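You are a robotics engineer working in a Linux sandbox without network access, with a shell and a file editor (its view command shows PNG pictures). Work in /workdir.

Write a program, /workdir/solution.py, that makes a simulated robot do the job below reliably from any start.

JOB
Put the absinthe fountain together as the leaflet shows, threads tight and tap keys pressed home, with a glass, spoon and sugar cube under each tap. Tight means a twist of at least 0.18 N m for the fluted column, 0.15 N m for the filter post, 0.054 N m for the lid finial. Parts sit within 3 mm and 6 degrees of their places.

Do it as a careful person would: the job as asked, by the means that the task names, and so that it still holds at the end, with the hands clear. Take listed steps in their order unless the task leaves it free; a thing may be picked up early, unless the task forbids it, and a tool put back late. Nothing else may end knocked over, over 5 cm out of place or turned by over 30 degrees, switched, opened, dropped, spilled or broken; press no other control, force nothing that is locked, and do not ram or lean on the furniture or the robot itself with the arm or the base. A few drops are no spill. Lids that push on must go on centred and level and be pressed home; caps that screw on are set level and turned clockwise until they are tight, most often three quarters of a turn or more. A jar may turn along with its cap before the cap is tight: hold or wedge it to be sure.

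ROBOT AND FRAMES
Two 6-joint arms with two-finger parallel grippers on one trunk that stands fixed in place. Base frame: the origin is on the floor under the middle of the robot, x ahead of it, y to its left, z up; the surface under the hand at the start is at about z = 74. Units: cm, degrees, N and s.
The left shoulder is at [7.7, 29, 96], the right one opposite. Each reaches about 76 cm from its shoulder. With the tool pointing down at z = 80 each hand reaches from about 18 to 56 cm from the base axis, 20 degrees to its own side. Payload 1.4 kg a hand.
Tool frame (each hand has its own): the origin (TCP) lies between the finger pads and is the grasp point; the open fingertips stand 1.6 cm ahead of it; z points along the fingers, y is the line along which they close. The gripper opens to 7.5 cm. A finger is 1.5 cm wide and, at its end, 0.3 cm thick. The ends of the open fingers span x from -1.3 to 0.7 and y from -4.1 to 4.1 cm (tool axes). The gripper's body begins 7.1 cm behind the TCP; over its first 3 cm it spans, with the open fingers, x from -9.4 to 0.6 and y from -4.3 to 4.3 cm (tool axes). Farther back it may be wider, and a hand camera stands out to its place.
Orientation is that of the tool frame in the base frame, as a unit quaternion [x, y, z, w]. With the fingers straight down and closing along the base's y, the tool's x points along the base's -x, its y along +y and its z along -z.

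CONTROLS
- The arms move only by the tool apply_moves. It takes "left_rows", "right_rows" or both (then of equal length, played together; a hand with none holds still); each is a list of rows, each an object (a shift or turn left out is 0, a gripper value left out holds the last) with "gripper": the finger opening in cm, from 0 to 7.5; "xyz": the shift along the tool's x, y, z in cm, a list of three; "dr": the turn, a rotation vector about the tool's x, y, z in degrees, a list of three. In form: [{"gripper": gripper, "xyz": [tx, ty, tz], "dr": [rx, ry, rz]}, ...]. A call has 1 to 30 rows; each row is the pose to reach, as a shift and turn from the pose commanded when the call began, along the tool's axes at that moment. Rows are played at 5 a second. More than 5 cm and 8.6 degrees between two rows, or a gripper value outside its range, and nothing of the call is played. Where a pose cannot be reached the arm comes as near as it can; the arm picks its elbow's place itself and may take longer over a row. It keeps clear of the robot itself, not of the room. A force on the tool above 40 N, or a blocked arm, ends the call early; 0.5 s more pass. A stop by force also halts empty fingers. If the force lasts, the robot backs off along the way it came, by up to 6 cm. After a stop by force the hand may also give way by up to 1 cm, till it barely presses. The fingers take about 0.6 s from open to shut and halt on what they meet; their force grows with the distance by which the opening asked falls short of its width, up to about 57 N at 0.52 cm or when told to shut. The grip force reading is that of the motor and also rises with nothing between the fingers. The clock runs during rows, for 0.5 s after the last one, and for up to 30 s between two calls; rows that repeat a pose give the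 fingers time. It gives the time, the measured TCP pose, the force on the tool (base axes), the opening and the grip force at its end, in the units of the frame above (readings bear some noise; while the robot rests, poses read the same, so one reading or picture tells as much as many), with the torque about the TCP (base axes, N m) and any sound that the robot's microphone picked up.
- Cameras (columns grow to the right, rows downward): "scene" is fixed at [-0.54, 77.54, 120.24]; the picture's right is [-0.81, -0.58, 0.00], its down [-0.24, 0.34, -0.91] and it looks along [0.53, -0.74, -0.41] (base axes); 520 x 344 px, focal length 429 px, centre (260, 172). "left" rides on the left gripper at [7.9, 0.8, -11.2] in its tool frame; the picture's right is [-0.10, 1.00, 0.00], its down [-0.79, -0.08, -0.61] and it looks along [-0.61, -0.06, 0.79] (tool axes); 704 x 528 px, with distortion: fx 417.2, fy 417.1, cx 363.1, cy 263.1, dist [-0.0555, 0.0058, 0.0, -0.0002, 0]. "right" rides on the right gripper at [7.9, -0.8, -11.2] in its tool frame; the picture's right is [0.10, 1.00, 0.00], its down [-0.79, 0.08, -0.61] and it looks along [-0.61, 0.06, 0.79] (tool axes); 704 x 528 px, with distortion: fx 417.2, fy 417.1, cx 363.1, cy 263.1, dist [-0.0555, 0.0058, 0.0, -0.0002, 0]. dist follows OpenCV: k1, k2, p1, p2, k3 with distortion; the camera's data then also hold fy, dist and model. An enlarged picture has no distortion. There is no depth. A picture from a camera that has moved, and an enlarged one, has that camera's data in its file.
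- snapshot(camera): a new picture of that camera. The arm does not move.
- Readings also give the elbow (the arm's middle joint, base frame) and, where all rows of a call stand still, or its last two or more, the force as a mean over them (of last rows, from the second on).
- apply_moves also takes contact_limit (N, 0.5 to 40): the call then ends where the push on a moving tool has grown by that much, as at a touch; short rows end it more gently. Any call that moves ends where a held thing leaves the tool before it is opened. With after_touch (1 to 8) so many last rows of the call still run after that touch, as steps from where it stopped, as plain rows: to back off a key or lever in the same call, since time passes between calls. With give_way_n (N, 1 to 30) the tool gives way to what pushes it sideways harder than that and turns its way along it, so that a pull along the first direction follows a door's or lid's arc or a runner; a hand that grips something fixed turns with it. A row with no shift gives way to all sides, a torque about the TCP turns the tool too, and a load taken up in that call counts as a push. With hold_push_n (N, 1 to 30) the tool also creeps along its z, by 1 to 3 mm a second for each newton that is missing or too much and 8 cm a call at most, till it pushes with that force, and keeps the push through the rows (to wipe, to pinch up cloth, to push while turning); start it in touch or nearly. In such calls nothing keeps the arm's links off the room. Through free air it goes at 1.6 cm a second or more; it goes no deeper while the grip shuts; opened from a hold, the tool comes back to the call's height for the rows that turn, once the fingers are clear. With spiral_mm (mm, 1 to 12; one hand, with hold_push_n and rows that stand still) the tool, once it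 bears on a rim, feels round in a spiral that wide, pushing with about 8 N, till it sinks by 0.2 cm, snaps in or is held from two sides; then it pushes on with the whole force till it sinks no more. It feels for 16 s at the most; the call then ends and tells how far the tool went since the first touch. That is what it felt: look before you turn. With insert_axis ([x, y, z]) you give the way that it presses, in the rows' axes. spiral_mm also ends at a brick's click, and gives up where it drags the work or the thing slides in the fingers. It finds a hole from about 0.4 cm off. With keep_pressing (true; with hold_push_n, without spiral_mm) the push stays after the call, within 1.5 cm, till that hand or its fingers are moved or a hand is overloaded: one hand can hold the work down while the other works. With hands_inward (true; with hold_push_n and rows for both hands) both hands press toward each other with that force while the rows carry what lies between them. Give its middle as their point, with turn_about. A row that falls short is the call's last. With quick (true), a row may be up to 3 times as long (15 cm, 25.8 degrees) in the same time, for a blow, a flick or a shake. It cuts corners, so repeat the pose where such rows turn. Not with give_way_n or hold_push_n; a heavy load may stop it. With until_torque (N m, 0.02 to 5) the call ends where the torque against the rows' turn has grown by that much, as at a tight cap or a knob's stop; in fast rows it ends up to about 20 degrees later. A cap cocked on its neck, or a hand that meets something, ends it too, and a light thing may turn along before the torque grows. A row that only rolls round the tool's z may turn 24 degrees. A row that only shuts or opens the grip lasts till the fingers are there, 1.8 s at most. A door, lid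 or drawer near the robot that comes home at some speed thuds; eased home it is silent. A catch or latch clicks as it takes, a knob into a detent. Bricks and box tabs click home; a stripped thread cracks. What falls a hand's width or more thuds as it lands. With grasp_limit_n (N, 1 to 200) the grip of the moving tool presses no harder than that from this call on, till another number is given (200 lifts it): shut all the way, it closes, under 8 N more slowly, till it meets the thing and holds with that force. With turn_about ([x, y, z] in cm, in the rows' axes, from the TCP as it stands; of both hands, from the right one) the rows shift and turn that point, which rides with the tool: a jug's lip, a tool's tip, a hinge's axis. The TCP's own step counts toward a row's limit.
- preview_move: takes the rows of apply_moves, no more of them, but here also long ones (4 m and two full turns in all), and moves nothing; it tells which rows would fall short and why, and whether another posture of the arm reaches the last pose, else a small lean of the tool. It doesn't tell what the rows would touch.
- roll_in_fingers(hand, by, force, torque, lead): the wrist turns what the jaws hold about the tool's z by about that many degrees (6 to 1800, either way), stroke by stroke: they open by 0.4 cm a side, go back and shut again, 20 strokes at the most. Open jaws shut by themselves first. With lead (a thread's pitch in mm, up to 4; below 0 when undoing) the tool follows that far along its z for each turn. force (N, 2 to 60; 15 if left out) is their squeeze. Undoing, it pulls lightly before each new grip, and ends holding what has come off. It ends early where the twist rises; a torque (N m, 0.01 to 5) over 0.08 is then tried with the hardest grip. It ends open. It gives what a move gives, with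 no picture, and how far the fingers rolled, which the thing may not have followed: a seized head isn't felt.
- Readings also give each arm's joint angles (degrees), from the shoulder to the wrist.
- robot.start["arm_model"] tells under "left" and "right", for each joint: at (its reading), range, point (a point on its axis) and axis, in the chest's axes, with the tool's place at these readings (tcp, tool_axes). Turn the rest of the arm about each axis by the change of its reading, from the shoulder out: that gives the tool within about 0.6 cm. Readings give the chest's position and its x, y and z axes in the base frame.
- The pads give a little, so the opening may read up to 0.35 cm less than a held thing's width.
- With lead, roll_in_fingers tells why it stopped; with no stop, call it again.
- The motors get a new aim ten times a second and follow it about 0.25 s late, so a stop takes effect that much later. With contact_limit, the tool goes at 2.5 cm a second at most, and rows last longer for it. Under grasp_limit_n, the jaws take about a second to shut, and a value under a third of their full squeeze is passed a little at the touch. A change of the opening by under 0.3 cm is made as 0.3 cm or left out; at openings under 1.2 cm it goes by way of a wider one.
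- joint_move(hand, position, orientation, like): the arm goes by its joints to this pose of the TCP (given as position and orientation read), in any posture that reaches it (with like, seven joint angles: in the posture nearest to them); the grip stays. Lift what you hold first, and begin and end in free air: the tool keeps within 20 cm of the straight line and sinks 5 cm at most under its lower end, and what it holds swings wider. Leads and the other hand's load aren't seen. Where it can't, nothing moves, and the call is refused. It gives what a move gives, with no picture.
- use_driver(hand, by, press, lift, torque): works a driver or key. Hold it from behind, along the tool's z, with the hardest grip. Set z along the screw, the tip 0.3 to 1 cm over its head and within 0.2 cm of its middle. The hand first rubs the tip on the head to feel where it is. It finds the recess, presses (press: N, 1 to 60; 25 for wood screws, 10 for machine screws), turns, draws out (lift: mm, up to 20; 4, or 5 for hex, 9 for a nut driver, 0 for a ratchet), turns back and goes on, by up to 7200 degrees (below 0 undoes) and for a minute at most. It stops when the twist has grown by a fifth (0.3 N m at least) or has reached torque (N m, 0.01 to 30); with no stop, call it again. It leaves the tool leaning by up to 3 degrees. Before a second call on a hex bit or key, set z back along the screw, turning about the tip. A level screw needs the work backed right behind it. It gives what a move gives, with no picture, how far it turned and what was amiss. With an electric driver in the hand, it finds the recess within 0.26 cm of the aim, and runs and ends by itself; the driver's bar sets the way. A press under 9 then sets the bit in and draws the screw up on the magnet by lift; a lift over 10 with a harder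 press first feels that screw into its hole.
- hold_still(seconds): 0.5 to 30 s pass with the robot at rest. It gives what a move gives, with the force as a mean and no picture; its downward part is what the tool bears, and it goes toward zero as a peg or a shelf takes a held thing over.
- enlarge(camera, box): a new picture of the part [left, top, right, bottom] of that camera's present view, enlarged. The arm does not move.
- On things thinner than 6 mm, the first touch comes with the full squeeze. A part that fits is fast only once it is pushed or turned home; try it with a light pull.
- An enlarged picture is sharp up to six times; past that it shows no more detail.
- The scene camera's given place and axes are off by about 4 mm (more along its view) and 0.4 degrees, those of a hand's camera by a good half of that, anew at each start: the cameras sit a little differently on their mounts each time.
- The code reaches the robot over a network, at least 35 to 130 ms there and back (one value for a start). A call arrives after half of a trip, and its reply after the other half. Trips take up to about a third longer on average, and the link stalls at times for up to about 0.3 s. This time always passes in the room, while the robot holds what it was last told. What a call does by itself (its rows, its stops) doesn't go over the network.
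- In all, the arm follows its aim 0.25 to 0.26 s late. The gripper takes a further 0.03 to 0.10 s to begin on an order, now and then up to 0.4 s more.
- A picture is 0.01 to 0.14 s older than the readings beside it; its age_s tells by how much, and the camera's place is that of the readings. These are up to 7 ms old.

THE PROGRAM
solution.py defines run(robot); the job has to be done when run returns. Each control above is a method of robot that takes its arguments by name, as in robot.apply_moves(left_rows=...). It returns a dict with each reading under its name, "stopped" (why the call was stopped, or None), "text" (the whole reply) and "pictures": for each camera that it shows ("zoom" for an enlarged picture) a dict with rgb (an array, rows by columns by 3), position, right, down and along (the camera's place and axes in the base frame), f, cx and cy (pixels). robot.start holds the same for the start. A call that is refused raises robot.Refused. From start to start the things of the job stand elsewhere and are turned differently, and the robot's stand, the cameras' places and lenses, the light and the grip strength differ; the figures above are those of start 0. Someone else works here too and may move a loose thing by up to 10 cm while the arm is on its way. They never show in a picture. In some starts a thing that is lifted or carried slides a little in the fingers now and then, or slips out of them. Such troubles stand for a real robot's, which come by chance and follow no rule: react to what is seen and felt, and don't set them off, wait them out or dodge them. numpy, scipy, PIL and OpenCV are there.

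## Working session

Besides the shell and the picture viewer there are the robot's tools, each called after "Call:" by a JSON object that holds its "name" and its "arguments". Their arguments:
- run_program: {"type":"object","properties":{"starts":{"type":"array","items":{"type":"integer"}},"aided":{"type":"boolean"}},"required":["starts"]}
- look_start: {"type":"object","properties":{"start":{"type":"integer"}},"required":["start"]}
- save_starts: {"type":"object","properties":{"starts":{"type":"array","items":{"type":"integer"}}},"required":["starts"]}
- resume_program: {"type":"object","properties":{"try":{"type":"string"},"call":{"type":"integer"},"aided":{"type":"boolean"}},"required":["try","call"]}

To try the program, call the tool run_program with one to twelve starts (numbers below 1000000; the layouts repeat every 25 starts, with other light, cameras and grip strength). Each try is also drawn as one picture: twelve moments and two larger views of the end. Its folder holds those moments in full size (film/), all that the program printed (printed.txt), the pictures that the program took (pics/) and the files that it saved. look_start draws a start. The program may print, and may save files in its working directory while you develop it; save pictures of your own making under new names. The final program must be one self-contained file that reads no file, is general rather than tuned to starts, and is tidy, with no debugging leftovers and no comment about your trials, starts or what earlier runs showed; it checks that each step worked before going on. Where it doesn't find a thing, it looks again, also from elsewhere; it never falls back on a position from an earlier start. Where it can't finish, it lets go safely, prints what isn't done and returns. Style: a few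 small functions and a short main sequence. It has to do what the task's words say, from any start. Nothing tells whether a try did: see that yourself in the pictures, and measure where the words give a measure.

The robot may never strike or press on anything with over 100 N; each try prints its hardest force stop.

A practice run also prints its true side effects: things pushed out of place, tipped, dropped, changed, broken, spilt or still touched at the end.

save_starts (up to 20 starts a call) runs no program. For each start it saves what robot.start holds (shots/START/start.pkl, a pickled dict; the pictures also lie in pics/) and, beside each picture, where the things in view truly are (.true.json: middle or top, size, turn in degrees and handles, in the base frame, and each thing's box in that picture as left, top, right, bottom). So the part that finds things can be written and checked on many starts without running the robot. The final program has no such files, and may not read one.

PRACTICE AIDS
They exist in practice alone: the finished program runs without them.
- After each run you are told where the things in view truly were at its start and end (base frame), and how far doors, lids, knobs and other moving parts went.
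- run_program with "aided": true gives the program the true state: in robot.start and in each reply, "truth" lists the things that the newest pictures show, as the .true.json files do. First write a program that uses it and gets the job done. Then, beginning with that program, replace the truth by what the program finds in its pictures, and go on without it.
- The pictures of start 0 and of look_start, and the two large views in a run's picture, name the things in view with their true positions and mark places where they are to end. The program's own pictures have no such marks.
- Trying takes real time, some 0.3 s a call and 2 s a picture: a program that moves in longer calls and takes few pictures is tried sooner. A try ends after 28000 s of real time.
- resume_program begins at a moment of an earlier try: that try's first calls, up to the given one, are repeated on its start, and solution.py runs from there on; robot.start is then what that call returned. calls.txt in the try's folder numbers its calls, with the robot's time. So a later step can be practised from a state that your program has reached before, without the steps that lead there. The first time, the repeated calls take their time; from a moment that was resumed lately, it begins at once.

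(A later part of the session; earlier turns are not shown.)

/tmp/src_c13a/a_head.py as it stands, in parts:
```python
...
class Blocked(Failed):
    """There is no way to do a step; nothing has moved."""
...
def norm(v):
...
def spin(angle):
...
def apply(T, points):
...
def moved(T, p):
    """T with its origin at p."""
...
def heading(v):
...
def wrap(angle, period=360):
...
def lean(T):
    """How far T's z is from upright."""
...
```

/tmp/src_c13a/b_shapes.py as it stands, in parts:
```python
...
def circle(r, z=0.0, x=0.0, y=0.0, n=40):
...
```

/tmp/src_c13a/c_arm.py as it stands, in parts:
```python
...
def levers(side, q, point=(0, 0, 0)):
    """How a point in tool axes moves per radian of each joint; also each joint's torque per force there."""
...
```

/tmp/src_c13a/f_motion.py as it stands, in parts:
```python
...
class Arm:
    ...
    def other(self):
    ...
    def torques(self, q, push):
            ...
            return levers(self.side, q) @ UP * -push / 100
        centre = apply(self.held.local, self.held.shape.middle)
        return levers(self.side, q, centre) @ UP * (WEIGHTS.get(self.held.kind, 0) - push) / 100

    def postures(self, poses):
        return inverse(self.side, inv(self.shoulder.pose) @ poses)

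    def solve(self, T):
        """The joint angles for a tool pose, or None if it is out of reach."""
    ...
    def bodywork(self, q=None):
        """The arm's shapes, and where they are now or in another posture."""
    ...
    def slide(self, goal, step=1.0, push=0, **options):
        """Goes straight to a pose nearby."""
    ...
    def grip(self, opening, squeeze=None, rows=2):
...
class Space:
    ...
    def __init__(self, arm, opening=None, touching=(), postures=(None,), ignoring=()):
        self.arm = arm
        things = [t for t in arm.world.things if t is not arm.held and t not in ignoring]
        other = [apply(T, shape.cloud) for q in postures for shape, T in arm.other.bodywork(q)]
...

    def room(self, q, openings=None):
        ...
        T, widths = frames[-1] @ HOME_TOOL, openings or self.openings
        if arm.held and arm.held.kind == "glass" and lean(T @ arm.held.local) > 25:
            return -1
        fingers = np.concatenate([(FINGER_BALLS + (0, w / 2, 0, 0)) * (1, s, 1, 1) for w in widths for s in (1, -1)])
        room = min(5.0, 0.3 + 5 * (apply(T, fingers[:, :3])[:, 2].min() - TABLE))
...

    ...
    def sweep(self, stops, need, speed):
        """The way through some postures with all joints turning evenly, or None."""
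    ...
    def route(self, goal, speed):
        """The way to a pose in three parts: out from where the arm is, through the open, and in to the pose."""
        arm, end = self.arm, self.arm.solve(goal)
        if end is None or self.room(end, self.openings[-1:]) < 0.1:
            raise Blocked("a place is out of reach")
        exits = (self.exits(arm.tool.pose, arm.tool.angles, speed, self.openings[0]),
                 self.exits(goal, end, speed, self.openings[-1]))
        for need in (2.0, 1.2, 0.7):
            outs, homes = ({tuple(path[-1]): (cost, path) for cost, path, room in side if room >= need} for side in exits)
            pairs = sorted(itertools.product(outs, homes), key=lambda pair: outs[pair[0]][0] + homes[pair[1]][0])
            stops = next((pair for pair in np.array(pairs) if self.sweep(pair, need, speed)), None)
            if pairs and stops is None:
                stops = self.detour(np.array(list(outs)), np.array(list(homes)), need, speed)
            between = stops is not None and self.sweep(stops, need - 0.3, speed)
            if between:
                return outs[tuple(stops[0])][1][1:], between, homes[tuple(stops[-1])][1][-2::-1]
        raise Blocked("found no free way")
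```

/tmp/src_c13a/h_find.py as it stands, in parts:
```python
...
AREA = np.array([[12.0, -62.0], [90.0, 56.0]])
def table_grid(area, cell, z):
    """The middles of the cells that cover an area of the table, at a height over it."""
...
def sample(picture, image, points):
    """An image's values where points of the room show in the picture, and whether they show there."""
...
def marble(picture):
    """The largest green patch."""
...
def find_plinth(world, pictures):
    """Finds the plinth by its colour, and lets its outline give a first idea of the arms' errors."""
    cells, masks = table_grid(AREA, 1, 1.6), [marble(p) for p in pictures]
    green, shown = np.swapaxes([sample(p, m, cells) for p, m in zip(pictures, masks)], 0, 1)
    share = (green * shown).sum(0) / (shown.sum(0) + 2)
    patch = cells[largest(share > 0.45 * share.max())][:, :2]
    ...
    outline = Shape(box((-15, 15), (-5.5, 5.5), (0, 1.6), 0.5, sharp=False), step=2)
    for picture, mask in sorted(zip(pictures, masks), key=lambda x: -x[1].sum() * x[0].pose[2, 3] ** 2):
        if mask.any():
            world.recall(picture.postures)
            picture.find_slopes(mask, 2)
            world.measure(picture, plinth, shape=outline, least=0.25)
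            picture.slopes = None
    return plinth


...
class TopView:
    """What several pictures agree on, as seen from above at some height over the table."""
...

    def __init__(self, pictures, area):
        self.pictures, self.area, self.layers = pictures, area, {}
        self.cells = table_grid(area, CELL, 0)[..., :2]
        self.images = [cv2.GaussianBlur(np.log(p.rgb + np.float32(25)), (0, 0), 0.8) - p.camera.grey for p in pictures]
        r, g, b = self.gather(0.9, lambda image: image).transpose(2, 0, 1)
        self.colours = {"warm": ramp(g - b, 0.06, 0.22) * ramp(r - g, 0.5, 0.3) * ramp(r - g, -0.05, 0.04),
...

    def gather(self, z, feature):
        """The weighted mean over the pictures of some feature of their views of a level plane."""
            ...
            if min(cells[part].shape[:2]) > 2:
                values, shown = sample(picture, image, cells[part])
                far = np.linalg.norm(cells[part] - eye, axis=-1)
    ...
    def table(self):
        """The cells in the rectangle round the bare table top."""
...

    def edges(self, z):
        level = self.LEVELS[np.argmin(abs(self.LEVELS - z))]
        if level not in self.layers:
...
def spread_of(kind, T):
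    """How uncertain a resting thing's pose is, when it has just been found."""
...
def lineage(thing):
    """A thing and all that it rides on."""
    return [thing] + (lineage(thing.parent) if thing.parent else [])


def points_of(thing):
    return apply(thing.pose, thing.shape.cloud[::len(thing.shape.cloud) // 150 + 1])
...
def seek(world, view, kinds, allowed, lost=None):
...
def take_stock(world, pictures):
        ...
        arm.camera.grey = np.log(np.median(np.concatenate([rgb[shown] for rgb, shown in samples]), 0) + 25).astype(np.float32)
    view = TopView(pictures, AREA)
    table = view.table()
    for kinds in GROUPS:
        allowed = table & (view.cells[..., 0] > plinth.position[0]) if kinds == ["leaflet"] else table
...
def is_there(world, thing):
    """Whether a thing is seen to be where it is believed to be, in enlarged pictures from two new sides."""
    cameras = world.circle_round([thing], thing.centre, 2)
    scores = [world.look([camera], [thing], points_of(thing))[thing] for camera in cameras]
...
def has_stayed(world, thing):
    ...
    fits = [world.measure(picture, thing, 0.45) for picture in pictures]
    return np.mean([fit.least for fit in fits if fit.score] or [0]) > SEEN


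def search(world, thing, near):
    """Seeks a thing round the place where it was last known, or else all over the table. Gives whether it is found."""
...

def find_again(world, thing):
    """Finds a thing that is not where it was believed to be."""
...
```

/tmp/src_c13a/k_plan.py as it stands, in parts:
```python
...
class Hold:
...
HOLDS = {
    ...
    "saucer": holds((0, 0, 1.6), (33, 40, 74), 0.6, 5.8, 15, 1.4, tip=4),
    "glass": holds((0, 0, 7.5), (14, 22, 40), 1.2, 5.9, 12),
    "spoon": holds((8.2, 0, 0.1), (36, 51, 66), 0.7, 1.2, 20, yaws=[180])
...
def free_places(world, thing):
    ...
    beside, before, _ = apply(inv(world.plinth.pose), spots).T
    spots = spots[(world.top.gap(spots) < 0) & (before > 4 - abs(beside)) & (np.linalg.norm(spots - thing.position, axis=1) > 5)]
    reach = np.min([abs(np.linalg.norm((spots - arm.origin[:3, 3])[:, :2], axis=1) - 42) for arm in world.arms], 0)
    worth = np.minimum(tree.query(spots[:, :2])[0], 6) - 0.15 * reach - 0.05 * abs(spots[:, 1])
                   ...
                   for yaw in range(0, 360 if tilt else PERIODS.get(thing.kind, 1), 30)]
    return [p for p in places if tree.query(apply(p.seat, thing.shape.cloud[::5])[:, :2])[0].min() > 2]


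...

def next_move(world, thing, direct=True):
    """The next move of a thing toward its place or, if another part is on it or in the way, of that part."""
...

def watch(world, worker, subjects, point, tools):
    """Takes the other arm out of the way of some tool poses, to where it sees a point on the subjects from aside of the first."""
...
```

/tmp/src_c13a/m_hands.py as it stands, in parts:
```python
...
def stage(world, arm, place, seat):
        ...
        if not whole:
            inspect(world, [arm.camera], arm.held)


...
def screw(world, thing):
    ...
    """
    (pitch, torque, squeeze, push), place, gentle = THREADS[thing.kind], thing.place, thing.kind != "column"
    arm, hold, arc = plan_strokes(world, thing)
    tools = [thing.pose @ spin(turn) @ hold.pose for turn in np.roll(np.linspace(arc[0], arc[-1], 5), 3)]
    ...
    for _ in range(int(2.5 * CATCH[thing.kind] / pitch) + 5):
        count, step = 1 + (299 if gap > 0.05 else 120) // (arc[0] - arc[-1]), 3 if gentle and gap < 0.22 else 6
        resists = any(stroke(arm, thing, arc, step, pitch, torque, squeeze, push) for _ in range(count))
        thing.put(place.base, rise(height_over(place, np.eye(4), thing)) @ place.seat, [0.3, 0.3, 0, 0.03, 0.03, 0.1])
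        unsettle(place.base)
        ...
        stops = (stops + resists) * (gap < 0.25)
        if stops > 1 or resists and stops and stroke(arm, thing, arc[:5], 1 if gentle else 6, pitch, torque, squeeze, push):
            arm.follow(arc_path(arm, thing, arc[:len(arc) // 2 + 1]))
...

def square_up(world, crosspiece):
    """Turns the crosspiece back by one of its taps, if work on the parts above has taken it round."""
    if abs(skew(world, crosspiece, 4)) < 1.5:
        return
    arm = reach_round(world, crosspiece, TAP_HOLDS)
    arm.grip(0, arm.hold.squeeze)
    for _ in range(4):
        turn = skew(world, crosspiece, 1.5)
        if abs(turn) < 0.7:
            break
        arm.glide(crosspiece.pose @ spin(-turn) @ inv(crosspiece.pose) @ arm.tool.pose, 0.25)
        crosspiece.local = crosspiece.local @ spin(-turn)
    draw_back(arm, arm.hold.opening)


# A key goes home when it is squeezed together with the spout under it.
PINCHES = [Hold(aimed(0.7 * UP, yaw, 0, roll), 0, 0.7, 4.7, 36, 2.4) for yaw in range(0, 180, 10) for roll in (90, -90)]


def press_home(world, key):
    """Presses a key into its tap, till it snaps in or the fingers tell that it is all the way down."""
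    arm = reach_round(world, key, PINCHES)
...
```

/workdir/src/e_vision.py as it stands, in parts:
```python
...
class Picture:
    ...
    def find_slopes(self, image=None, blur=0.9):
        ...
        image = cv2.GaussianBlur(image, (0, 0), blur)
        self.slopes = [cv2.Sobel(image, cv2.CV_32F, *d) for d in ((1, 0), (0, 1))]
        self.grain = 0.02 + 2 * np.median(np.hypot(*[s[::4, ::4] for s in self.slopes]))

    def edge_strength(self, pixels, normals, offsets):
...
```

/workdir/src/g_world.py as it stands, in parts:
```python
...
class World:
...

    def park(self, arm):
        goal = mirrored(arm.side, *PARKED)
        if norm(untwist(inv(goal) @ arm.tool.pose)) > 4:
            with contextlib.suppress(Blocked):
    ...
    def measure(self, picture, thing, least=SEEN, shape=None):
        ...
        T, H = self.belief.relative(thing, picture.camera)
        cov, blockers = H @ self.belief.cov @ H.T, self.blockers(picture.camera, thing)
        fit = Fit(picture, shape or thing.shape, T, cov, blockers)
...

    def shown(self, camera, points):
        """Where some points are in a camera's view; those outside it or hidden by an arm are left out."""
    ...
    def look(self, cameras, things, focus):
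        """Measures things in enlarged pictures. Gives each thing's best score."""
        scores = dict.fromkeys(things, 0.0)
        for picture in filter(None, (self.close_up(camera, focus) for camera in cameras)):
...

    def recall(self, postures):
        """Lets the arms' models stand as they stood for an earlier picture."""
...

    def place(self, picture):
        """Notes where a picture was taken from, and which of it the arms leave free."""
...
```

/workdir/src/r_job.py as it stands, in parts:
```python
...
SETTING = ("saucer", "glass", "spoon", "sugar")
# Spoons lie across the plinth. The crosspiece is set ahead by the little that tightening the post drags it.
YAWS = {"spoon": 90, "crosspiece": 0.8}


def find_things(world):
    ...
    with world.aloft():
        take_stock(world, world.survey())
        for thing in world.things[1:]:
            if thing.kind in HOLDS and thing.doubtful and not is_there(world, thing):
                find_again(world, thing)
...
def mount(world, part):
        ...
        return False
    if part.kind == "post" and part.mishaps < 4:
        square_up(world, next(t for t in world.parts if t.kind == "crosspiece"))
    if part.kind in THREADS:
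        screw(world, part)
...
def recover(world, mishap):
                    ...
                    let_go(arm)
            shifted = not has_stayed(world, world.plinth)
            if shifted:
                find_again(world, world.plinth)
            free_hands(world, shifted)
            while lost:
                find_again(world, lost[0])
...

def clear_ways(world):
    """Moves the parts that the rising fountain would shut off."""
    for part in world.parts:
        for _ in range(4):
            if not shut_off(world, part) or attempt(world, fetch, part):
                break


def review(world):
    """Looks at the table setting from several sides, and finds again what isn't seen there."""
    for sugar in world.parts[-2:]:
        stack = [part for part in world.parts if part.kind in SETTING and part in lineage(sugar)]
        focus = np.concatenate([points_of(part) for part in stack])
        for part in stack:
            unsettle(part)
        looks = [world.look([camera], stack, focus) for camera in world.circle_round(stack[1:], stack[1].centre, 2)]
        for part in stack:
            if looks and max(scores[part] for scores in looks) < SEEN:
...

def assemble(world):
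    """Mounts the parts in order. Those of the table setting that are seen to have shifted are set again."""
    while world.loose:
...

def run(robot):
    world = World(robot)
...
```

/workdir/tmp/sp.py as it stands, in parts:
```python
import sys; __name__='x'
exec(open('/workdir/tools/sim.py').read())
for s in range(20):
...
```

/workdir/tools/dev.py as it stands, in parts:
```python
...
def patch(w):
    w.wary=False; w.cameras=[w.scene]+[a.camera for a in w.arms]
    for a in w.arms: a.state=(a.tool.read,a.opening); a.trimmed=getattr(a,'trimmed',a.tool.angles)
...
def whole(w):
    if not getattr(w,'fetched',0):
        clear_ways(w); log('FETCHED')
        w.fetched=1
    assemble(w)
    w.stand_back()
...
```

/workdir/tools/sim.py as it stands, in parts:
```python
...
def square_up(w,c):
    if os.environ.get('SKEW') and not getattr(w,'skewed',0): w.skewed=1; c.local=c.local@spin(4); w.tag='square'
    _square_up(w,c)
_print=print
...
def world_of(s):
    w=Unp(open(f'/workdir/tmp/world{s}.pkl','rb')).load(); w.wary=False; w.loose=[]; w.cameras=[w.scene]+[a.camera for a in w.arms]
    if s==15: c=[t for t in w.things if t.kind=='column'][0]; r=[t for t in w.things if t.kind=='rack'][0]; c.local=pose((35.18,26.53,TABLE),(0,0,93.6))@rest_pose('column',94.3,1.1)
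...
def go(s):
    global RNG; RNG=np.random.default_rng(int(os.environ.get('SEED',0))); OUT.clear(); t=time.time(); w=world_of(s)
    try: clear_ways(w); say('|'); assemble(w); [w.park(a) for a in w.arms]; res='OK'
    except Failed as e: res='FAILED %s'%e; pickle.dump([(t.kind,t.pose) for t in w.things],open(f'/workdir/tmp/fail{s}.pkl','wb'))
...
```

```bash
cd /workdir; cp -r src /tmp/src_c14a; python3 - <<'EOF'
exec(open('/workdir/tools/ed.py').read())
# 1 world
cut('src/g_world.py','''        cov, blockers = H @ self.belief.cov @ H.T, self.blockers''','''    def shown(self''','''        fit = Fit(picture, shape or thing.shape, T, H @ self.belief.cov @ H.T, self.blockers(picture.camera, thing))
        if fit.score > least:
            self.belief.update(H, fit.weight, fit.pull)
        return fit

    def weigh(self, pictures, thing):
        """Measures a thing in some pictures. Gives the share of its edges in view that they bear out, and its best score."""
        scores, counts = np.array([(fit.score, fit.count) for fit in (self.measure(picture, thing) for picture in pictures)]).T
        return scores @ counts / (counts.sum() + 20), scores.max()

    def track(self, pictures, thing):
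        """Measures a thing in some pictures and, if it fits poorly, tries whether it has slid. Gives its best score."""
        before, (share, score) = self.belief.save(), self.weigh(pictures, thing)
        slips = SLIDES if isinstance(thing.parent, Joints) else SHIFTS if thing.kind in SHIFTY else []
        best, bar = self.belief.save(), max(share + 0.1, 0.4)
        for slip, first in itertools.product(slips if 0 < share < 0.5 else [], range(len(pictures))):
            self.belief.restore(before)
            thing.loosen(*slip)
            result = self.weigh(pictures[first:] + pictures[:first], thing)
            if result[0] > bar:
                best, (bar, score) = self.belief.save(), result
        self.belief.restore(best)
        return score

''')
cut('src/g_world.py','''        scores = dict.fromkeys(things, 0.0)''','''    def recall(''','''        pictures = list(filter(None, (self.close_up(camera, focus) for camera in cameras)))
        return {thing: self.track(pictures, thing) if pictures else 0.0 for thing in things}

''')
sub('src/m_hands.py','''            inspect(world, [arm.camera], arm.held)
''','''            inspect(world, [arm.camera, arm.other.camera], arm.held)
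''')
sub('src/k_plan.py','(14, 22, 40), 1.2, 5.9, 12)','(14, 22, 40), 1.2, 5.9, 18)')
# 2 screw
sub('src/m_hands.py','''        count, step = 1 + (299 if gap > 0.05 else 120) // (arc[0] - arc[-1]), 3 if gentle and gap < 0.22 else 6
        resists = any(stroke(arm, thing, arc, step, pitch, torque, squeeze, push) for _ in range(count))
''','''        sweep, step = (arc[:12], 3) if thing.kind != "column" and gap < 0.22 else (arc, 6)
        count = 1 + (299 if gap > 0.05 else 120) // (sweep[0] - sweep[-1])
        resists = any(stroke(arm, thing, sweep, step, pitch, torque, squeeze, push) for _ in range(count))
''')
sub('src/m_hands.py','''arc[:5], 1 if gentle else 6, pitch''','''arc[:5], step, pitch''')
sub('src/m_hands.py','''    (pitch, torque, squeeze, push), place, gentle = THREADS[thing.kind], thing.place, thing.kind != "column"
''','''    (pitch, torque, squeeze, push), place = THREADS[thing.kind], thing.place
''')
# 3 crosspiece
cut('src/m_hands.py','def square_up(','# A key goes home','''def square_up(world, crosspiece):
    """Turns the crosspiece by one of its taps, if work on other parts has left it askew. Gives whether it was straight."""
    turn = skew(world, crosspiece, 4)
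    if -2.5 < turn < 1.5:
        return True
    arm = reach_round(world, crosspiece, TAP_HOLDS)
    arm.grip(0, arm.hold.squeeze)
    axis, lead, most = crosspiece.pose, 0, abs(turn) + 9
    start = inv(axis) @ arm.tool.pose
    for _ in range(6):
        turn, before = skew(world, crosspiece, 1.5), heading(apply(inv(axis), arm.tool.pose[:3, 3]))
        if abs(turn) < 0.7:
            break
        lead = np.clip(lead - turn, -most, most)
        arm.slide(axis @ spin(lead) @ start, 0.25)
        crosspiece.local = crosspiece.local @ spin(wrap(heading(apply(inv(axis), arm.tool.pose[:3, 3])) - before))
    draw_back(arm, arm.hold.opening)
    return False


''')
sub('src/r_job.py','''    if part.kind == "post" and part.mishaps < 4:
        square_up(world, next(t for t in world.parts if t.kind == "crosspiece"))
''','')
sub('src/r_job.py','''# Spoons lie across the plinth. The crosspiece is set ahead by the little that tightening the post drags it.
YAWS = {"spoon": 90, "crosspiece": 0.8}
''','''# Spoons lie across the plinth. The crosspiece is first set ahead, since tightening the parts above may drag it round.
YAWS = {"spoon": 90, "crosspiece": 3}
# After these parts, the crosspiece is brought to that yaw.
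SQUARED = {"bowl": 3, "finial": 0.3}
''')
cut('src/r_job.py','def clear_ways(','def review(','''def clear_ways(world):
    """Moves the parts on the table that the parts before them would shut off."""
    for part in world.loose:
        for _ in range(4):
            if part.parent or not shut_off(world, part) or attempt(world, fetch, part):
                break


def straighten(world, yaw):
    """Makes sure that the crosspiece is turned that far from the plinth."""
    crosspiece = next(part for part in world.parts if part.kind == "crosspiece")
    crosspiece.place.seat, crosspiece.steps = moved(spin(yaw), crosspiece.place.seat[:3, 3]), 0
    if not any(attempt(world, square_up, crosspiece) for _ in range(4)):
        print("The crosspiece may be askew.")


''')
cut('src/r_job.py','def assemble(','def run(','''def shifted(world):
    """The parts of the table setting that had been set, but are off their places now."""
    return [part for part in world.parts if part.kind in SETTING and part not in world.loose
            and not in_place(part, min(0.7 + 0.04 * part.steps, 0.95) if part.steps < 13 else 3)]


def assemble(world):
    """Mounts the parts in order. Those of the table setting that have shifted or had to make way are set again."""
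    clear_ways(world)
    while world.loose:
        part = world.loose[0]
        if attempt(world, mount, part):
            world.loose.remove(part)
            if part.kind in SQUARED:
                straighten(world, SQUARED[part.kind])
        if not world.loose:
            review(world)
        if shifted(world):
            world.loose = sorted(world.loose + shifted(world), key=world.parts.index)
            clear_ways(world)


''')
sub('src/r_job.py','''        clear_ways(world)
        assemble(world)
''','''        assemble(world)
''')
sub('src/r_job.py','''            shifted = not has_stayed(world, world.plinth)
            if shifted:
                find_again(world, world.plinth)
            free_hands(world, shifted)
''','''            pushed = not has_stayed(world, world.plinth)
            if pushed:
                find_again(world, world.plinth)
            free_hands(world, pushed)
''')
# 7 planning
cut('src/k_plan.py','def next_move(','def watch(','''def topmost(world, thing):
    """A thing or, if there is one, the last of those that are stacked on it."""
    return max(riders(world, thing), key=lambda t: len(lineage(t)))


def next_move(world, thing, direct=True):
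    """The next move of a thing toward its place or, if another part is on it or in the way, of that part."""
    if topmost(world, thing) is not thing:
        return next_move(world, topmost(world, thing), False)
    move = plan_move(world, thing, direct)
    others = [t for t in world.parts if t not in lineage(thing) and (t in world.loose or t.kind in PERCHED)]
    if move is None or move.merit < -7:
        free = plan_move(world, thing, direct, others)
        if free and others and (move is None or free.merit > move.merit + 2):
            tools = [thing.pose @ free.grip] + [free.place.pose @ free.pose @ free.grip] * (thing.kind not in PERCHED[1:])
            tree = cKDTree(np.concatenate([apply(X, shape.cloud) for T in tools for near in (T, free.hold.away(T))
                                           for shape, X in free.arm.bodywork(free.arm.solve(near))]))
            move = plan_move(world, topmost(world, min(others, key=lambda t: tree.query(points_of(t))[0].min())), False) or move
    if move is None:
        raise Blocked(f"found no way to move the {thing.kind}")
    return move


def ease(world, thing, mounted):
    """How easily a thing can be taken where it lies, once some loose parts are at their places and the others out of the way."""
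    was = [(t.parent, t.local) for t in mounted]
    for t in mounted:
        t.parent, t.local = t.place.base, t.place.seat
    spaces = spaces_for(world, [thing], [t for t in world.loose if t not in mounted + [thing]])
    found = ways(spaces, thing, thing.pose, itertools.product(world.arms, HOLDS[thing.kind]))
    for t, (parent, local) in zip(mounted, was):
        t.parent, t.local = parent, local
    return max((value + hold.cost / 2 for (_, hold), (value, _) in found.items()), default=-9)


def shut_off(world, thing):
    """Whether the parts that come before a thing will make it hard to reach."""
    earlier = world.loose[:world.loose.index(thing)]
    return bool(earlier) and ease(world, thing, earlier) < np.clip(ease(world, thing, []) - 0.5, -1.2, -0.5)


''')
# 5 edge
sub('src/k_plan.py','''    spots = spots[(world.top.gap(spots) < 0) & (before > 4 - abs(beside)) & (np.linalg.norm(spots - thing.position, axis=1) > 5)]
''','''    spots = spots[(world.top.gap(spots) < 0) & (spots[:, 0] > world.edge + 5) & (before > 4 - abs(beside))
                  & (np.linalg.norm(spots - thing.position, axis=1) > 5)]
''')
sub('src/k_plan.py','''    return [p for p in places if tree.query(apply(p.seat, thing.shape.cloud[::5])[:, :2])[0].min() > 2]
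''','''    clouds = [apply(p.seat, thing.shape.cloud[::5])[:, :2] for p in places]
    return [p for p, cloud in zip(places, clouds)
            if tree.query(cloud)[0].min() > 2 and cloud[:, 0].min() > world.edge + (4 if thing.kind in RESTS else 1)]
''')
sub('src/h_find.py','''    def edges(self, z):
''','''    def near_edge(self, spot):
        """The x of the table's edge between the robot and a spot; the floor before it is much darker."""
        x, y = self.cells[:, 0, 0], self.cells[0, :, 1]
        shade = np.median(self.gather(0, lambda image: image)[:, abs(y - spot[1]) < 30, 1], 1)
        return max(x[(shade < -0.35) & (x < spot[0] - 7)], default=x[0])

    def edges(self, z):
''')
sub('src/h_find.py','''    table = view.table()
''','''    table, world.edge = view.table(), view.near_edge(plinth.position)
''')
sub('src/f_motion.py','''        self.arm = arm
        things =''','''        self.arm, self.brink = arm, 0
        things =''')
sub('src/f_motion.py','''        if arm.held and arm.held.kind == "glass" and lean(T @ arm.held.local) > 25:
            return -1
''','''        if arm.held and (arm.held.kind == "glass" and lean(T @ arm.held.local) > 25 or arm.load_at(T)[0] < self.brink):
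            return -1
''')
sub('src/f_motion.py','''    def postures(self, poses):''','''    def load_at(self, T):
        """The middle of the held thing, for a pose of the tool."""
        return apply(T @ self.held.local, self.held.shape.middle)

    def postures(self, poses):''')
sub('src/f_motion.py','''        centre = apply(self.held.local, self.held.shape.middle)
        return levers(self.side, q, centre) @ UP''','''        return levers(self.side, q, self.load_at(np.eye(4))) @ UP''')
cut('src/f_motion.py','''        """The way to a pose in three parts''','''            pairs = sorted(''','''        """The way to a pose in three parts: out from where the arm is, through the open, and in to the pose.

        If it can, it carries nothing out beyond the table's edge.
        """
        arm, end, demands = self.arm, self.arm.solve(goal), [(2.0, 0), (1.2, 0), (0.7, 0)]
        if end is None or self.room(end, self.openings[-1:]) < 0.1:
            raise Blocked("a place is out of reach")
        exits = (self.exits(arm.tool.pose, arm.tool.angles, speed, self.openings[0]),
                 self.exits(goal, end, speed, self.openings[-1]))
        if arm.held:
            brink = min(arm.world.edge + 5, arm.load_at(arm.tool.pose)[0], arm.load_at(goal)[0]) - 0.7
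            demands = [(2.0, brink), (1.2, brink)] + demands
        for need, self.brink in demands:
            outs, homes = ({tuple(path[-1]): (cost, path) for cost, path, _ in side if self.room(path[-1]) >= need}
                           for side in exits)
''')
sub('src/g_world.py','''        goal = mirrored(arm.side, *PARKED)
''','''        goal = pose((12 * bool(arm.held), 0, 0)) @ mirrored(arm.side, *PARKED)
''')
sub('src/g_world.py','''    def park(self, arm):
''','''    def park(self, arm):
        """Takes a hand to its own side; with a load it stays over the table."""
''')
# 6, 4
sub('src/h_find.py','''def points_of(thing):''','''def riders(world, thing):
    """A thing and all that rides on it."""
    return [t for t in world.things if thing in lineage(t)]


def points_of(thing):''')
sub('src/h_find.py','''    cameras = world.circle_round([thing], thing.centre, 2)''','''    cameras = world.circle_round(riders(world, thing), thing.centre, 2)''')
sub('src/h_find.py','''if fit.score] or [0]) > SEEN''','''if fit.score] or [0]) > 0.2''')
cut('src/h_find.py','def search(','def find_again(','''def view_round(world, thing, reach, count):
    """What enlarged pictures from several sides show of the table, up to some way round where a thing was last known."""
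    spot = ground(thing.shape, thing.pose)[:3, 3]
    room = np.concatenate([spot + circle(r * reach, z, n=12) for r in (0.4, 0.8) for z in (0, thing.shape.middle[2] * 2)])
    pictures = [world.close_up(camera, room) for camera in world.circle_round(riders(world, thing), spot, count)]
    return TopView(world, list(filter(None, pictures)), spot[:2] + np.array([[-1], [1]]) * (reach + 2))


def tell_apart(world, things):
    """Makes sure from near by which of some look-alike things is the finial; the others are keys."""
    views, found = {thing: view_round(world, thing, 4, 3) for thing in things}, {}
    for thing, kind in itertools.product(things, ("finial", "key")):
        near = np.linalg.norm(views[thing].cells - thing.centre[:2], axis=-1) < 1.5
        found[thing, kind] = next(seek(world, views[thing], [kind], near, thing), (kind, thing.pose, 0))
    finial = max(things, key=lambda thing: found[thing, "finial"][2] - found[thing, "key"][2])
    for thing in things:
        kind, T, _ = found[thing, "finial" if thing is finial else "key"]
        if kind != thing.kind:
            thing.kind, thing.shape = kind, SHAPES[kind]
            thing.put(None, T, spread_of(kind, T))
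        refine(world, views[thing].pictures, [thing])


def search(world, thing, near):
    """Seeks a thing round the place where it was last known, or else all over the table. Gives whether it is found."""
    view = view_round(world, thing, 11 + thing.shape.radius, 5) if near else TopView(world, world.survey(1), AREA)
    others = cKDTree([t.centre for t in world.things if t.kind in HOLDS and thing not in lineage(t)])
    for _, T, _ in seek(world, view, [thing.kind], near or view.table(), thing) if view.pictures else ():
        thing.put(None, T, spread_of(thing.kind, T))
        refine(world, view.pictures, [thing])
        if is_there(world, thing) and others.query(thing.centre)[0] > 1.2:
            return True
    return False


''')
sub('src/h_find.py','''    def __init__(self, pictures, area):
        self.pictures, self.area, self.layers = pictures, area, {}
''','''    def __init__(self, world, pictures, area):
        self.pictures, self.area, self.layers = pictures, area, {}
        for picture in pictures:
            world.place(picture)
''')
sub('src/h_find.py','''    view = TopView(pictures, AREA)
    table,''','''    view = TopView(world, pictures, AREA)
    table,''')
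sub('src/r_job.py','''        take_stock(world, world.survey())
''','''        take_stock(world, world.survey())
        tell_apart(world, [thing for thing in world.things if thing.kind in ("finial", "key")])
''')
EOF
cat tools/restock.py; cat tmp/ag.py
```

```text
# re-run take_stock on saved first surveys and compare with that run's stock checkpoint
import sys; A=sys.argv[1:]
exec(open('/workdir/tools/ck.py').read())
DEV['log']=open('/dev/null','w'); DEV['save']=False
World.look=lambda *a:None
for r in A:
    u=Unp(open('/workdir/runs/%s/first.pkl'%r,'rb')); u.robot=None; w,pics=u.load(); w.cameras=[]; t0=time.time()
    _take_stock(w,pics); del pics
    try: ref=load(r+'/ck_stock*')
    except IndexError: print(r,'no ref'); continue
    bad=[]
    for t in w.things:
        d=min(norm(t.centre-o.centre)+abs(lean(t.pose)-lean(o.pose))/30 for o in ref.things if o.kind==t.kind)
        if d>.6: bad.append('%s %.1f%s'%(t.kind,d,'?'*int(getattr(t,'doubtful',0))))
    print(r,'%.0fs'%(time.time()-t0),bad,flush=True)
# ag.py RUN/again_N.pkl [cols scale] : montage of a search's pictures
exec(open('/workdir/tools/ck.py').read())
class U(pickle.Unpickler):
    def persistent_load(s,k): return None if k=='robot' else SHAPES.get(k)
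    def find_class(s,m,n): return globals()[n] if n in ('World','Arm','Body','Joints','Filter','Picture','Place','Hold','Hull','Move') else super().find_class(m,n)
def again(p): return U(open('/workdir/runs/'+p,'rb')).load()
if __name__=='__main__':
    w,pics,area,lost=again(sys.argv[1]); cols,sc=int(sys.argv[2]),float(sys.argv[3])
    ims=[cv2.resize(p.rgb[...,::-1],(int(704*sc),int(528*sc)),interpolation=cv2.INTER_AREA) for p in pics]
    while len(ims)%cols: ims.append(ims[0]*0)
    cv2.imwrite('/workdir/tmp/m.png',np.vstack([np.hstack(ims[i:i+cols]) for i in range(0,len(ims),cols)])); print(area,len(pics))
```

```bash
cd /workdir; python3 - <<'EOF'
exec(open('/workdir/tools/ed.py').read())
cut('src/k_plan.py','def next_move(','def ease(','''def in_the_way(move, things):
    """Which of some things comes nearest to the arm at the two ends of a move."""
    gaps = []
    for T, base in ((move.thing.pose @ move.grip, None), (move.place.pose @ move.pose @ move.grip, move.place.base)):
        tree = cKDTree(np.concatenate([apply(X, shape.cloud) for near in (T, move.hold.away(T))
                                       for shape, X in move.arm.bodywork(move.arm.solve(near))]))
        gaps += [(tree.query(points_of(t))[0].min() + 99 * (t in lineage(base)), t) for t in things]
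    return min(gaps, key=lambda gap: gap[0])[1]


def next_move(world, thing, direct=True):
    """The next move of a thing toward its place or, if another part is on it or in the way, of that part."""
    if topmost(world, thing) is not thing:
        return next_move(world, topmost(world, thing), False)
    move = plan_move(world, thing, direct)
    others = [t for t in world.parts if t not in lineage(thing) and (t in world.loose or t.kind in PERCHED)]
    if others and (move is None or move.merit < -7):
        free = plan_move(world, thing, direct, others)
        if free and (move is None or free.merit > move.merit + 2):
            move = plan_move(world, topmost(world, in_the_way(free, others)), False) or move
    if move is None:
        raise Blocked(f"found no way to move the {thing.kind}")
    return move


''')
sub('src/h_find.py','''    return [thing] + (lineage(thing.parent) if thing.parent else [])''','''    return [thing] + lineage(thing.parent) if thing else []''')
cut('src/g_world.py','''    def place(self, picture):''',None,'''    def place(self, pictures):
        """Notes where some pictures were taken from, and which of them the arms leave free."""
        for picture in self.recall(pictures):
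            picture.pose, free = picture.camera.pose, np.ones(picture.size[::-1], np.uint8)
            for shape, T in self.blockers(picture.camera)[len(self.things):]:
                for corners in (apply(T, solid.hull.points) for solid in shape.solids):
                    if corners[:, 2].min() > 0.5:
                        cv2.fillConvexPoly(free, cv2.convexHull(picture.project(corners).astype(np.int32)), 0)
            picture.free = cv2.erode(free, np.ones((13, 13)), borderValue=0)
''')
cut('src/g_world.py','''    def recall(self, postures):''','''    def place(self''','''    def recall(self, pictures):
        """Yields earlier pictures one by one, while the arms' models stand as they stood for each."""
        for picture in pictures + [None]:
            for arm, (read, opening) in zip(self.arms, picture.postures if picture else [arm.state for arm in self.arms]):
                arm.tool.sense(read)
                arm.opening = opening
            if picture:
                yield picture

''')
sub('src/h_find.py','''    for picture, mask in sorted(zip(pictures, masks), key=lambda x: -x[1].sum() * x[0].pose[2, 3] ** 2):
        if mask.any():
            world.recall(picture.postures)
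            picture.find_slopes(mask, 2)
            world.measure(picture, plinth, shape=outline, least=0.25)
            picture.slopes = None
''','''    for picture in world.recall(sorted(pictures, key=lambda p: -masks[p].sum() * p.pose[2, 3] ** 2)):
        if masks[picture].any():
            picture.find_slopes(masks[picture], 2)
            world.measure(picture, plinth, shape=outline, least=0.25)
            picture.slopes = None
''')
sub('src/h_find.py','''    cells, masks = table_grid(AREA, 1, 1.6), [marble(p) for p in pictures]
    green, shown = np.swapaxes([sample(p, m, cells) for p, m in zip(pictures, masks)], 0, 1)
''','''    cells, masks = table_grid(AREA, 1, 1.6), {p: marble(p) for p in pictures}
    green, shown = np.swapaxes([sample(p, masks[p], cells) for p in pictures], 0, 1)
''')
sub('src/h_find.py','''    for picture in pictures:
        world.recall(picture.postures)
        for thing in things:
            if picture in views[thing]:
                world.measure(picture, thing, 0.4)
    world.recall([arm.state for arm in world.arms])
''','''    for picture in world.recall(pictures):
        for thing in things:
            if picture in views[thing]:
                world.measure(picture, thing, 0.4)
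''')
sub('src/h_find.py','''    for picture in pictures:
        world.place(picture)
    plinth =''','''    world.place(pictures)
    plinth =''')
sub('src/h_find.py','''    for picture in pictures:
        world.place(picture)
    for arm in world.arms:''','''    world.place(pictures)
    for arm in world.arms:''')
sub('src/h_find.py','''        for picture in pictures:
            world.place(picture)
''','''        world.place(pictures)
''')
# dev tools
sub('tools/dev.py','''    if not getattr(w,'fetched',0):
        clear_ways(w); log('FETCHED')
        w.fetched=1
''','')
sub('tools/dev.py','''    w.wary=False; w.cameras''','''    w.edge=getattr(w,'edge',27); w.wary=False; w.cameras''')
sub('tools/sim.py',"w.wary=False; w.loose=[]","w.edge=27; w.wary=False; w.loose=[]")
sub('tools/sim.py',"    _square_up(w,c)","    return _square_up(w,c)")
sub('tools/sim.py',"try: clear_ways(w); say('|'); assemble(w)","try: assemble(w)")
EOF
ls tools/trace*; grep -n "SKEWS" -A9 tools/trace_s.py | head -20; cat tools/ck.py; ls runs | tail -14; df -h /workdir | tail -1
```

```text
tools/trace.py
tools/trace_j.py
tools/trace_s.py
16:SKEWS={52:5,56:-6}; _skew=SKEWS.get(int(_m.group(1)) if _m else 0,0)
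17-_assign_s=assign_places
18-def assign_places(w):
19-    _assign_s(w)
20-    if _skew: c=[t for t in w.things if t.kind=='crosspiece'][0]; c.place.seat=c.place.seat@spin(_skew); w.unskew=_skew
21-_square_s=square_up
22-def square_up(w,c):
23-    if getattr(w,'unskew',0): c.place.seat=c.place.seat@spin(-w.unskew); w.unskew=0; log('STRESS skew')
24-    _square_s(w,c)
25-traced('skew',lambda r,*a:'%.2f'%r)
exec(open('/workdir/tools/dev.py').read())
DEV['log']=sys.stdout
def load(pat):
    p=sorted(glob.glob('/workdir/runs/'+pat))[-1]
    with open(p,'rb') as f:
        pickle.load(f); u=Unp(f); u.robot=None; return patch(u.load())
045_start35
045_start4
046_start50
046_start51
046_start52
046_start53
046_start55
046_start56
046_start57
046_start59
046_start60
046_start61
046_start62
046_start63
/dev/vda        252G   24G   58G  29% /
```

```bash
cd /workdir; export OMP_NUM_THREADS=1 OPENBLAS_NUM_THREADS=1; python3 - <<'EOF'
exec(open('/workdir/tools/ed.py').read())
sub('src/e_vision.py','''        self.slopes = [cv2.Sobel(image, cv2.CV_32F, *d) for d in ((1, 0), (0, 1))]
        self.grain = 0.02 + 2 * np.median(np.hypot(*[s[::4, ::4] for s in self.slopes]))
''','''        self.slopes = [np.int16(cv2.Sobel(image, cv2.CV_32F, *d, scale=2000)) for d in ((1, 0), (0, 1))]
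        self.grain = 40 + 2 * np.median(np.hypot(*[s[::4, ::4] for s in self.slopes]))
''')
sub('src/h_find.py','''        self.images = [cv2.GaussianBlur(np.log(p.rgb + np.float32(25)), (0, 0), 0.8) - p.camera.grey for p in pictures]
''','''        self.images = [np.float16(cv2.GaussianBlur(np.log(p.rgb + np.float32(25)), (0, 0), 0.8) - p.camera.grey) for p in pictures]
''')
sub('src/h_find.py','''sample(picture, image, cells[part])''','''sample(picture, np.float32(image), cells[part])''')
EOF
python3 tmp/mem.py 046_start59; (python3 tools/restock.py 046_start50 046_start51 046_start52 046_start53 046_start55 046_start56 > tmp/r1.txt 2>&1 &  python3 tools/restock.py 046_start57 046_start59 046_start60 046_start61 046_start62 046_start63 > tmp/r2.txt 2>&1; wait); cat tmp/r1.txt tmp/r2.txt
```

```text
base 90.402816
loaded 115.544064 20
leaflet 250; rack 256; spoon 269; rest 269; gasket 274; stand 274; knop 279; crosspiece 281; post 283; bowl 286; saucer 292; sugar 297; glass 302; finial 302; foot 304; lid 304; column 310; 
peak 320.608 305.180672 20.0104398727417 29.599999999999937
after 305.180672
046_start50 20s []
046_start51 20s ['leaflet 3.9?']
046_start52 19s ['leaflet 4.9']
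046_start53 20s []
046_start55 20s []
046_start56 21s ['leaflet 2.0', 'post 2.1']
046_start57 21s []
046_start59 20s ['glass 1.2?', 'key 34.0?', 'finial 62.4']
046_start60 19s []
046_start61 20s []
046_start62 21s []
046_start63 20s []
```

```bash
cd /workdir; export OMP_NUM_THREADS=1 OPENBLAS_NUM_THREADS=1; cat > tmp/rs2.py <<'EOF'
import sys; A=sys.argv[1:]
exec(open('/workdir/tools/ck.py').read())
DEV['log']=open('/dev/null','w'); DEV['save']=False
World.look=lambda *a:None
r=A[0]; kinds=A[1].split(',')
ref=load(r+'/ck_stock*')
print('ref',[(t.kind,t.centre.round(1),t.pose[:3,2].round(2)) for t in ref.things if t.kind in kinds])
_lk=likeness
def likeness(p,kind,T,o):
    v=_lk(p,kind,T,o)
    if kind in kinds and v>.3 and kind!='key' and kind!='finial': print('   ',kind,apply(T,SHAPES[kind].middle).round(1),T[:3,2].round(2),'%.2f'%v)
    return v
for seed in range(int(A[2])):
    RNG=np.random.default_rng(seed)
    u=Unp(open('/workdir/runs/%s/first.pkl'%r,'rb')); u.robot=None; w,pics=u.load(); w.cameras=[]
    _take_stock(w,pics)
    print(seed,[(t.kind,t.centre.round(1),t.pose[:3,2].round(2),t.doubtful) for t in w.things if t.kind in kinds],flush=True)
EOF
(python3 tmp/rs2.py 046_start56 post 3 > tmp/r1.txt 2>&1 & python3 tmp/rs2.py 046_start59 finial,key,glass 2 > tmp/r2.txt 2>&1; wait); cat tmp/r1.txt tmp/r2.txt | sed 's/array//g; s/np\.//g'; grep -n "see.* post" runs/046_start56/log.txt | head -5
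```

```text
ref [('post', ([31.1,  6.2, 75.9]), ([-0.91, -0.37, -0.19]))]
    post [31.2  6.4 75.4] [-0.94 -0.34 -0.02] 0.42
0 [('post', ([31.2,  6.3, 75.4]), ([-0.92, -0.38, -0.11]), False_)]
    post [31.2  6.6 75.4] [-0.94 -0.34 -0.02] 0.42
1 [('post', ([31.1,  6.4, 75.4]), ([-0.92, -0.38, -0.11]), False_)]
    post [30.6  6.4 75.4] [-0.94 -0.34 -0.02] 0.36
2 [('post', ([30.6,  6.7, 75.4]), ([-0.91, -0.42, -0.02]), True_)]
ref [('glass', ([ 56.7, -16.9,  79.3]), ([-0.01,  0.  ,  1.  ])), ('glass', ([ 69.6, -29.2,  79.2]), ([ 0., -0.,  1.])), ('key', ([65.7, 29.7, 74.6]), ([-0.14, -0.94, -0.31])), ('finial', ([32.3, 26. , 75. ]), ([ 0.57,  0.82, -0.05])), ('key', ([ 49.3, -33.4,  74.6]), ([-0.22,  0.96, -0.18]))]
    glass [ 57.  -17.2  79.2] [0. 0. 1.] 0.39
0 [('glass', ([ 56.8, -16.9,  79.2]), ([-0.,  0.,  1.]), False_), ('glass', ([ 75.2, -27.8,  79.2]), ([0., 0., 1.]), True_), ('finial', ([32.1, 25.9, 75. ]), ([ 0.56,  0.83, -0.06]), False_), ('key', ([65.5, 29.8, 74.6]), ([-0.13, -0.94, -0.33]), True_), ('key', ([ 49. , -33.8,  74.6]), ([ 0.25, -0.94, -0.24]), True_)]
    glass [ 57.  -17.   79.2] [0. 0. 1.] 0.39
1 [('glass', ([ 56.7, -16.8,  79.3]), ([-0.,  0.,  1.]), False_), ('glass', ([ 71.2, -29.8,  79.2]), ([0., 0., 1.]), True_), ('key', ([65.6, 29.7, 74.7]), ([-0.13, -0.93, -0.33]), True_), ('finial', ([32.3, 25.9, 75. ]), ([ 0.57,  0.82, -0.07]), False_), ('key', ([45.4,  8.1, 74.6]), ([-0.57,  0.81, -0.15]), True_)]
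26:[49] seek post [26.61  5.13 75.43] 0.31 20
36:[59]   see left post 0.28/0.16 n=237 shift [ 0.71 -0.42 -0.33] turn 13.7
38:[61]   see left post 0.26/0.14 n=193 shift [-0.24 -0.91 -0.71] turn 6.6
47:[74] seek post [34.62  7.12 75.43] 0.39 5
49:[76]   see left post 0.68/0.58 n=230 shift [ 0.2   0.07 -0.29] turn 1.4
```

```bash
cd /workdir; export OMP_NUM_THREADS=1 OPENBLAS_NUM_THREADS=1; python3 - <<'EOF'
exec(open('/workdir/tools/ed.py').read())
sub('src/h_find.py','''        kind, T, _ = found[thing, "finial" if thing is finial else "key"]
''','''        kind, T, fit = found[thing, "finial" if thing is finial else "key"]
        thing.doubtful = fit < 0.36
''')
EOF
grep -n "def tell_apart" -A18 src/h_find.py; (SKEW=1 timeout 550 python3 tools/sim.py 0 3 9 13 > tmp/r1.txt 2>&1 & SKEW=1 timeout 550 python3 tools/sim.py 1 5 7 19 > tmp/r2.txt 2>&1; wait); cat tmp/r1.txt tmp/r2.txt
```

```text
337:def tell_apart(world, things):
338-    """Makes sure from near by which of some look-alike things is the finial; the others are keys."""
339-    views, found = {thing: view_round(world, thing, 4, 3) for thing in things}, {}
340-    for thing, kind in itertools.product(things, ("finial", "key")):
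341-        near = np.linalg.norm(views[thing].cells - thing.centre[:2], axis=-1) < 1.5
342-        found[thing, kind] = next(seek(world, views[thing], [kind], near, thing), (kind, thing.pose, 0))
343-    finial = max(things, key=lambda thing: found[thing, "finial"][2] - found[thing, "key"][2])
344-    for thing in things:
345-        kind, T, fit = found[thing, "finial" if thing is finial else "key"]
346-        thing.doubtful = fit < 0.36
347-        if kind != thing.kind:
348-            thing.kind, thing.shape = kind, SHAPES[kind]
349-            thing.put(None, T, spread_of(kind, T))
350-        refine(world, views[thing].pictures, [thing])
351-
352-
353-def search(world, thing, near):
354-    """Seeks a thing round the place where it was last known, or else all over the table. Gives whether it is found."""
355-    view = view_round(world, thing, 11 + thing.shape.radius, 5) if near else TopView(world, world.survey(1), AREA)
0 OK 106s suga:l46/-2>x2 glas:r26/-2> post:l-0/-4> post:l22/-2> glas:r22/-2> fini:rG/-4> spoo:r66/-2>
3 OK 54s post:l26/-4> key:lG/-5> spoo:r74/-3 spoo:r70/-3
9 OK 86s suga:r42/-2> post:r-25/-5> post:l22/-3> key:lG/-4> glas:r26/-3> sauc:r40/-3>
13 OK 60s post:r26/-5> fini:rG/-4> key:l-25/-4> key:r-18/-3> spoo:r74/-3 spoo:r70/-3
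1 OK 39s post:l22/-6> key:lG/-4> spoo:r72/-2>x2
5 OK 87s suga:r55/-3> post:l22/-3> key:lG/-4> suga:r74/-3>
7 OK 82s post:l22/-2> fini:rG/-4> key:lG/-4> spoo:r58/-3
19 OK 85s post:r22/-3> fini:rG/-4> key:lG/-4> key:l-10/-3 spoo:r70/-3
```

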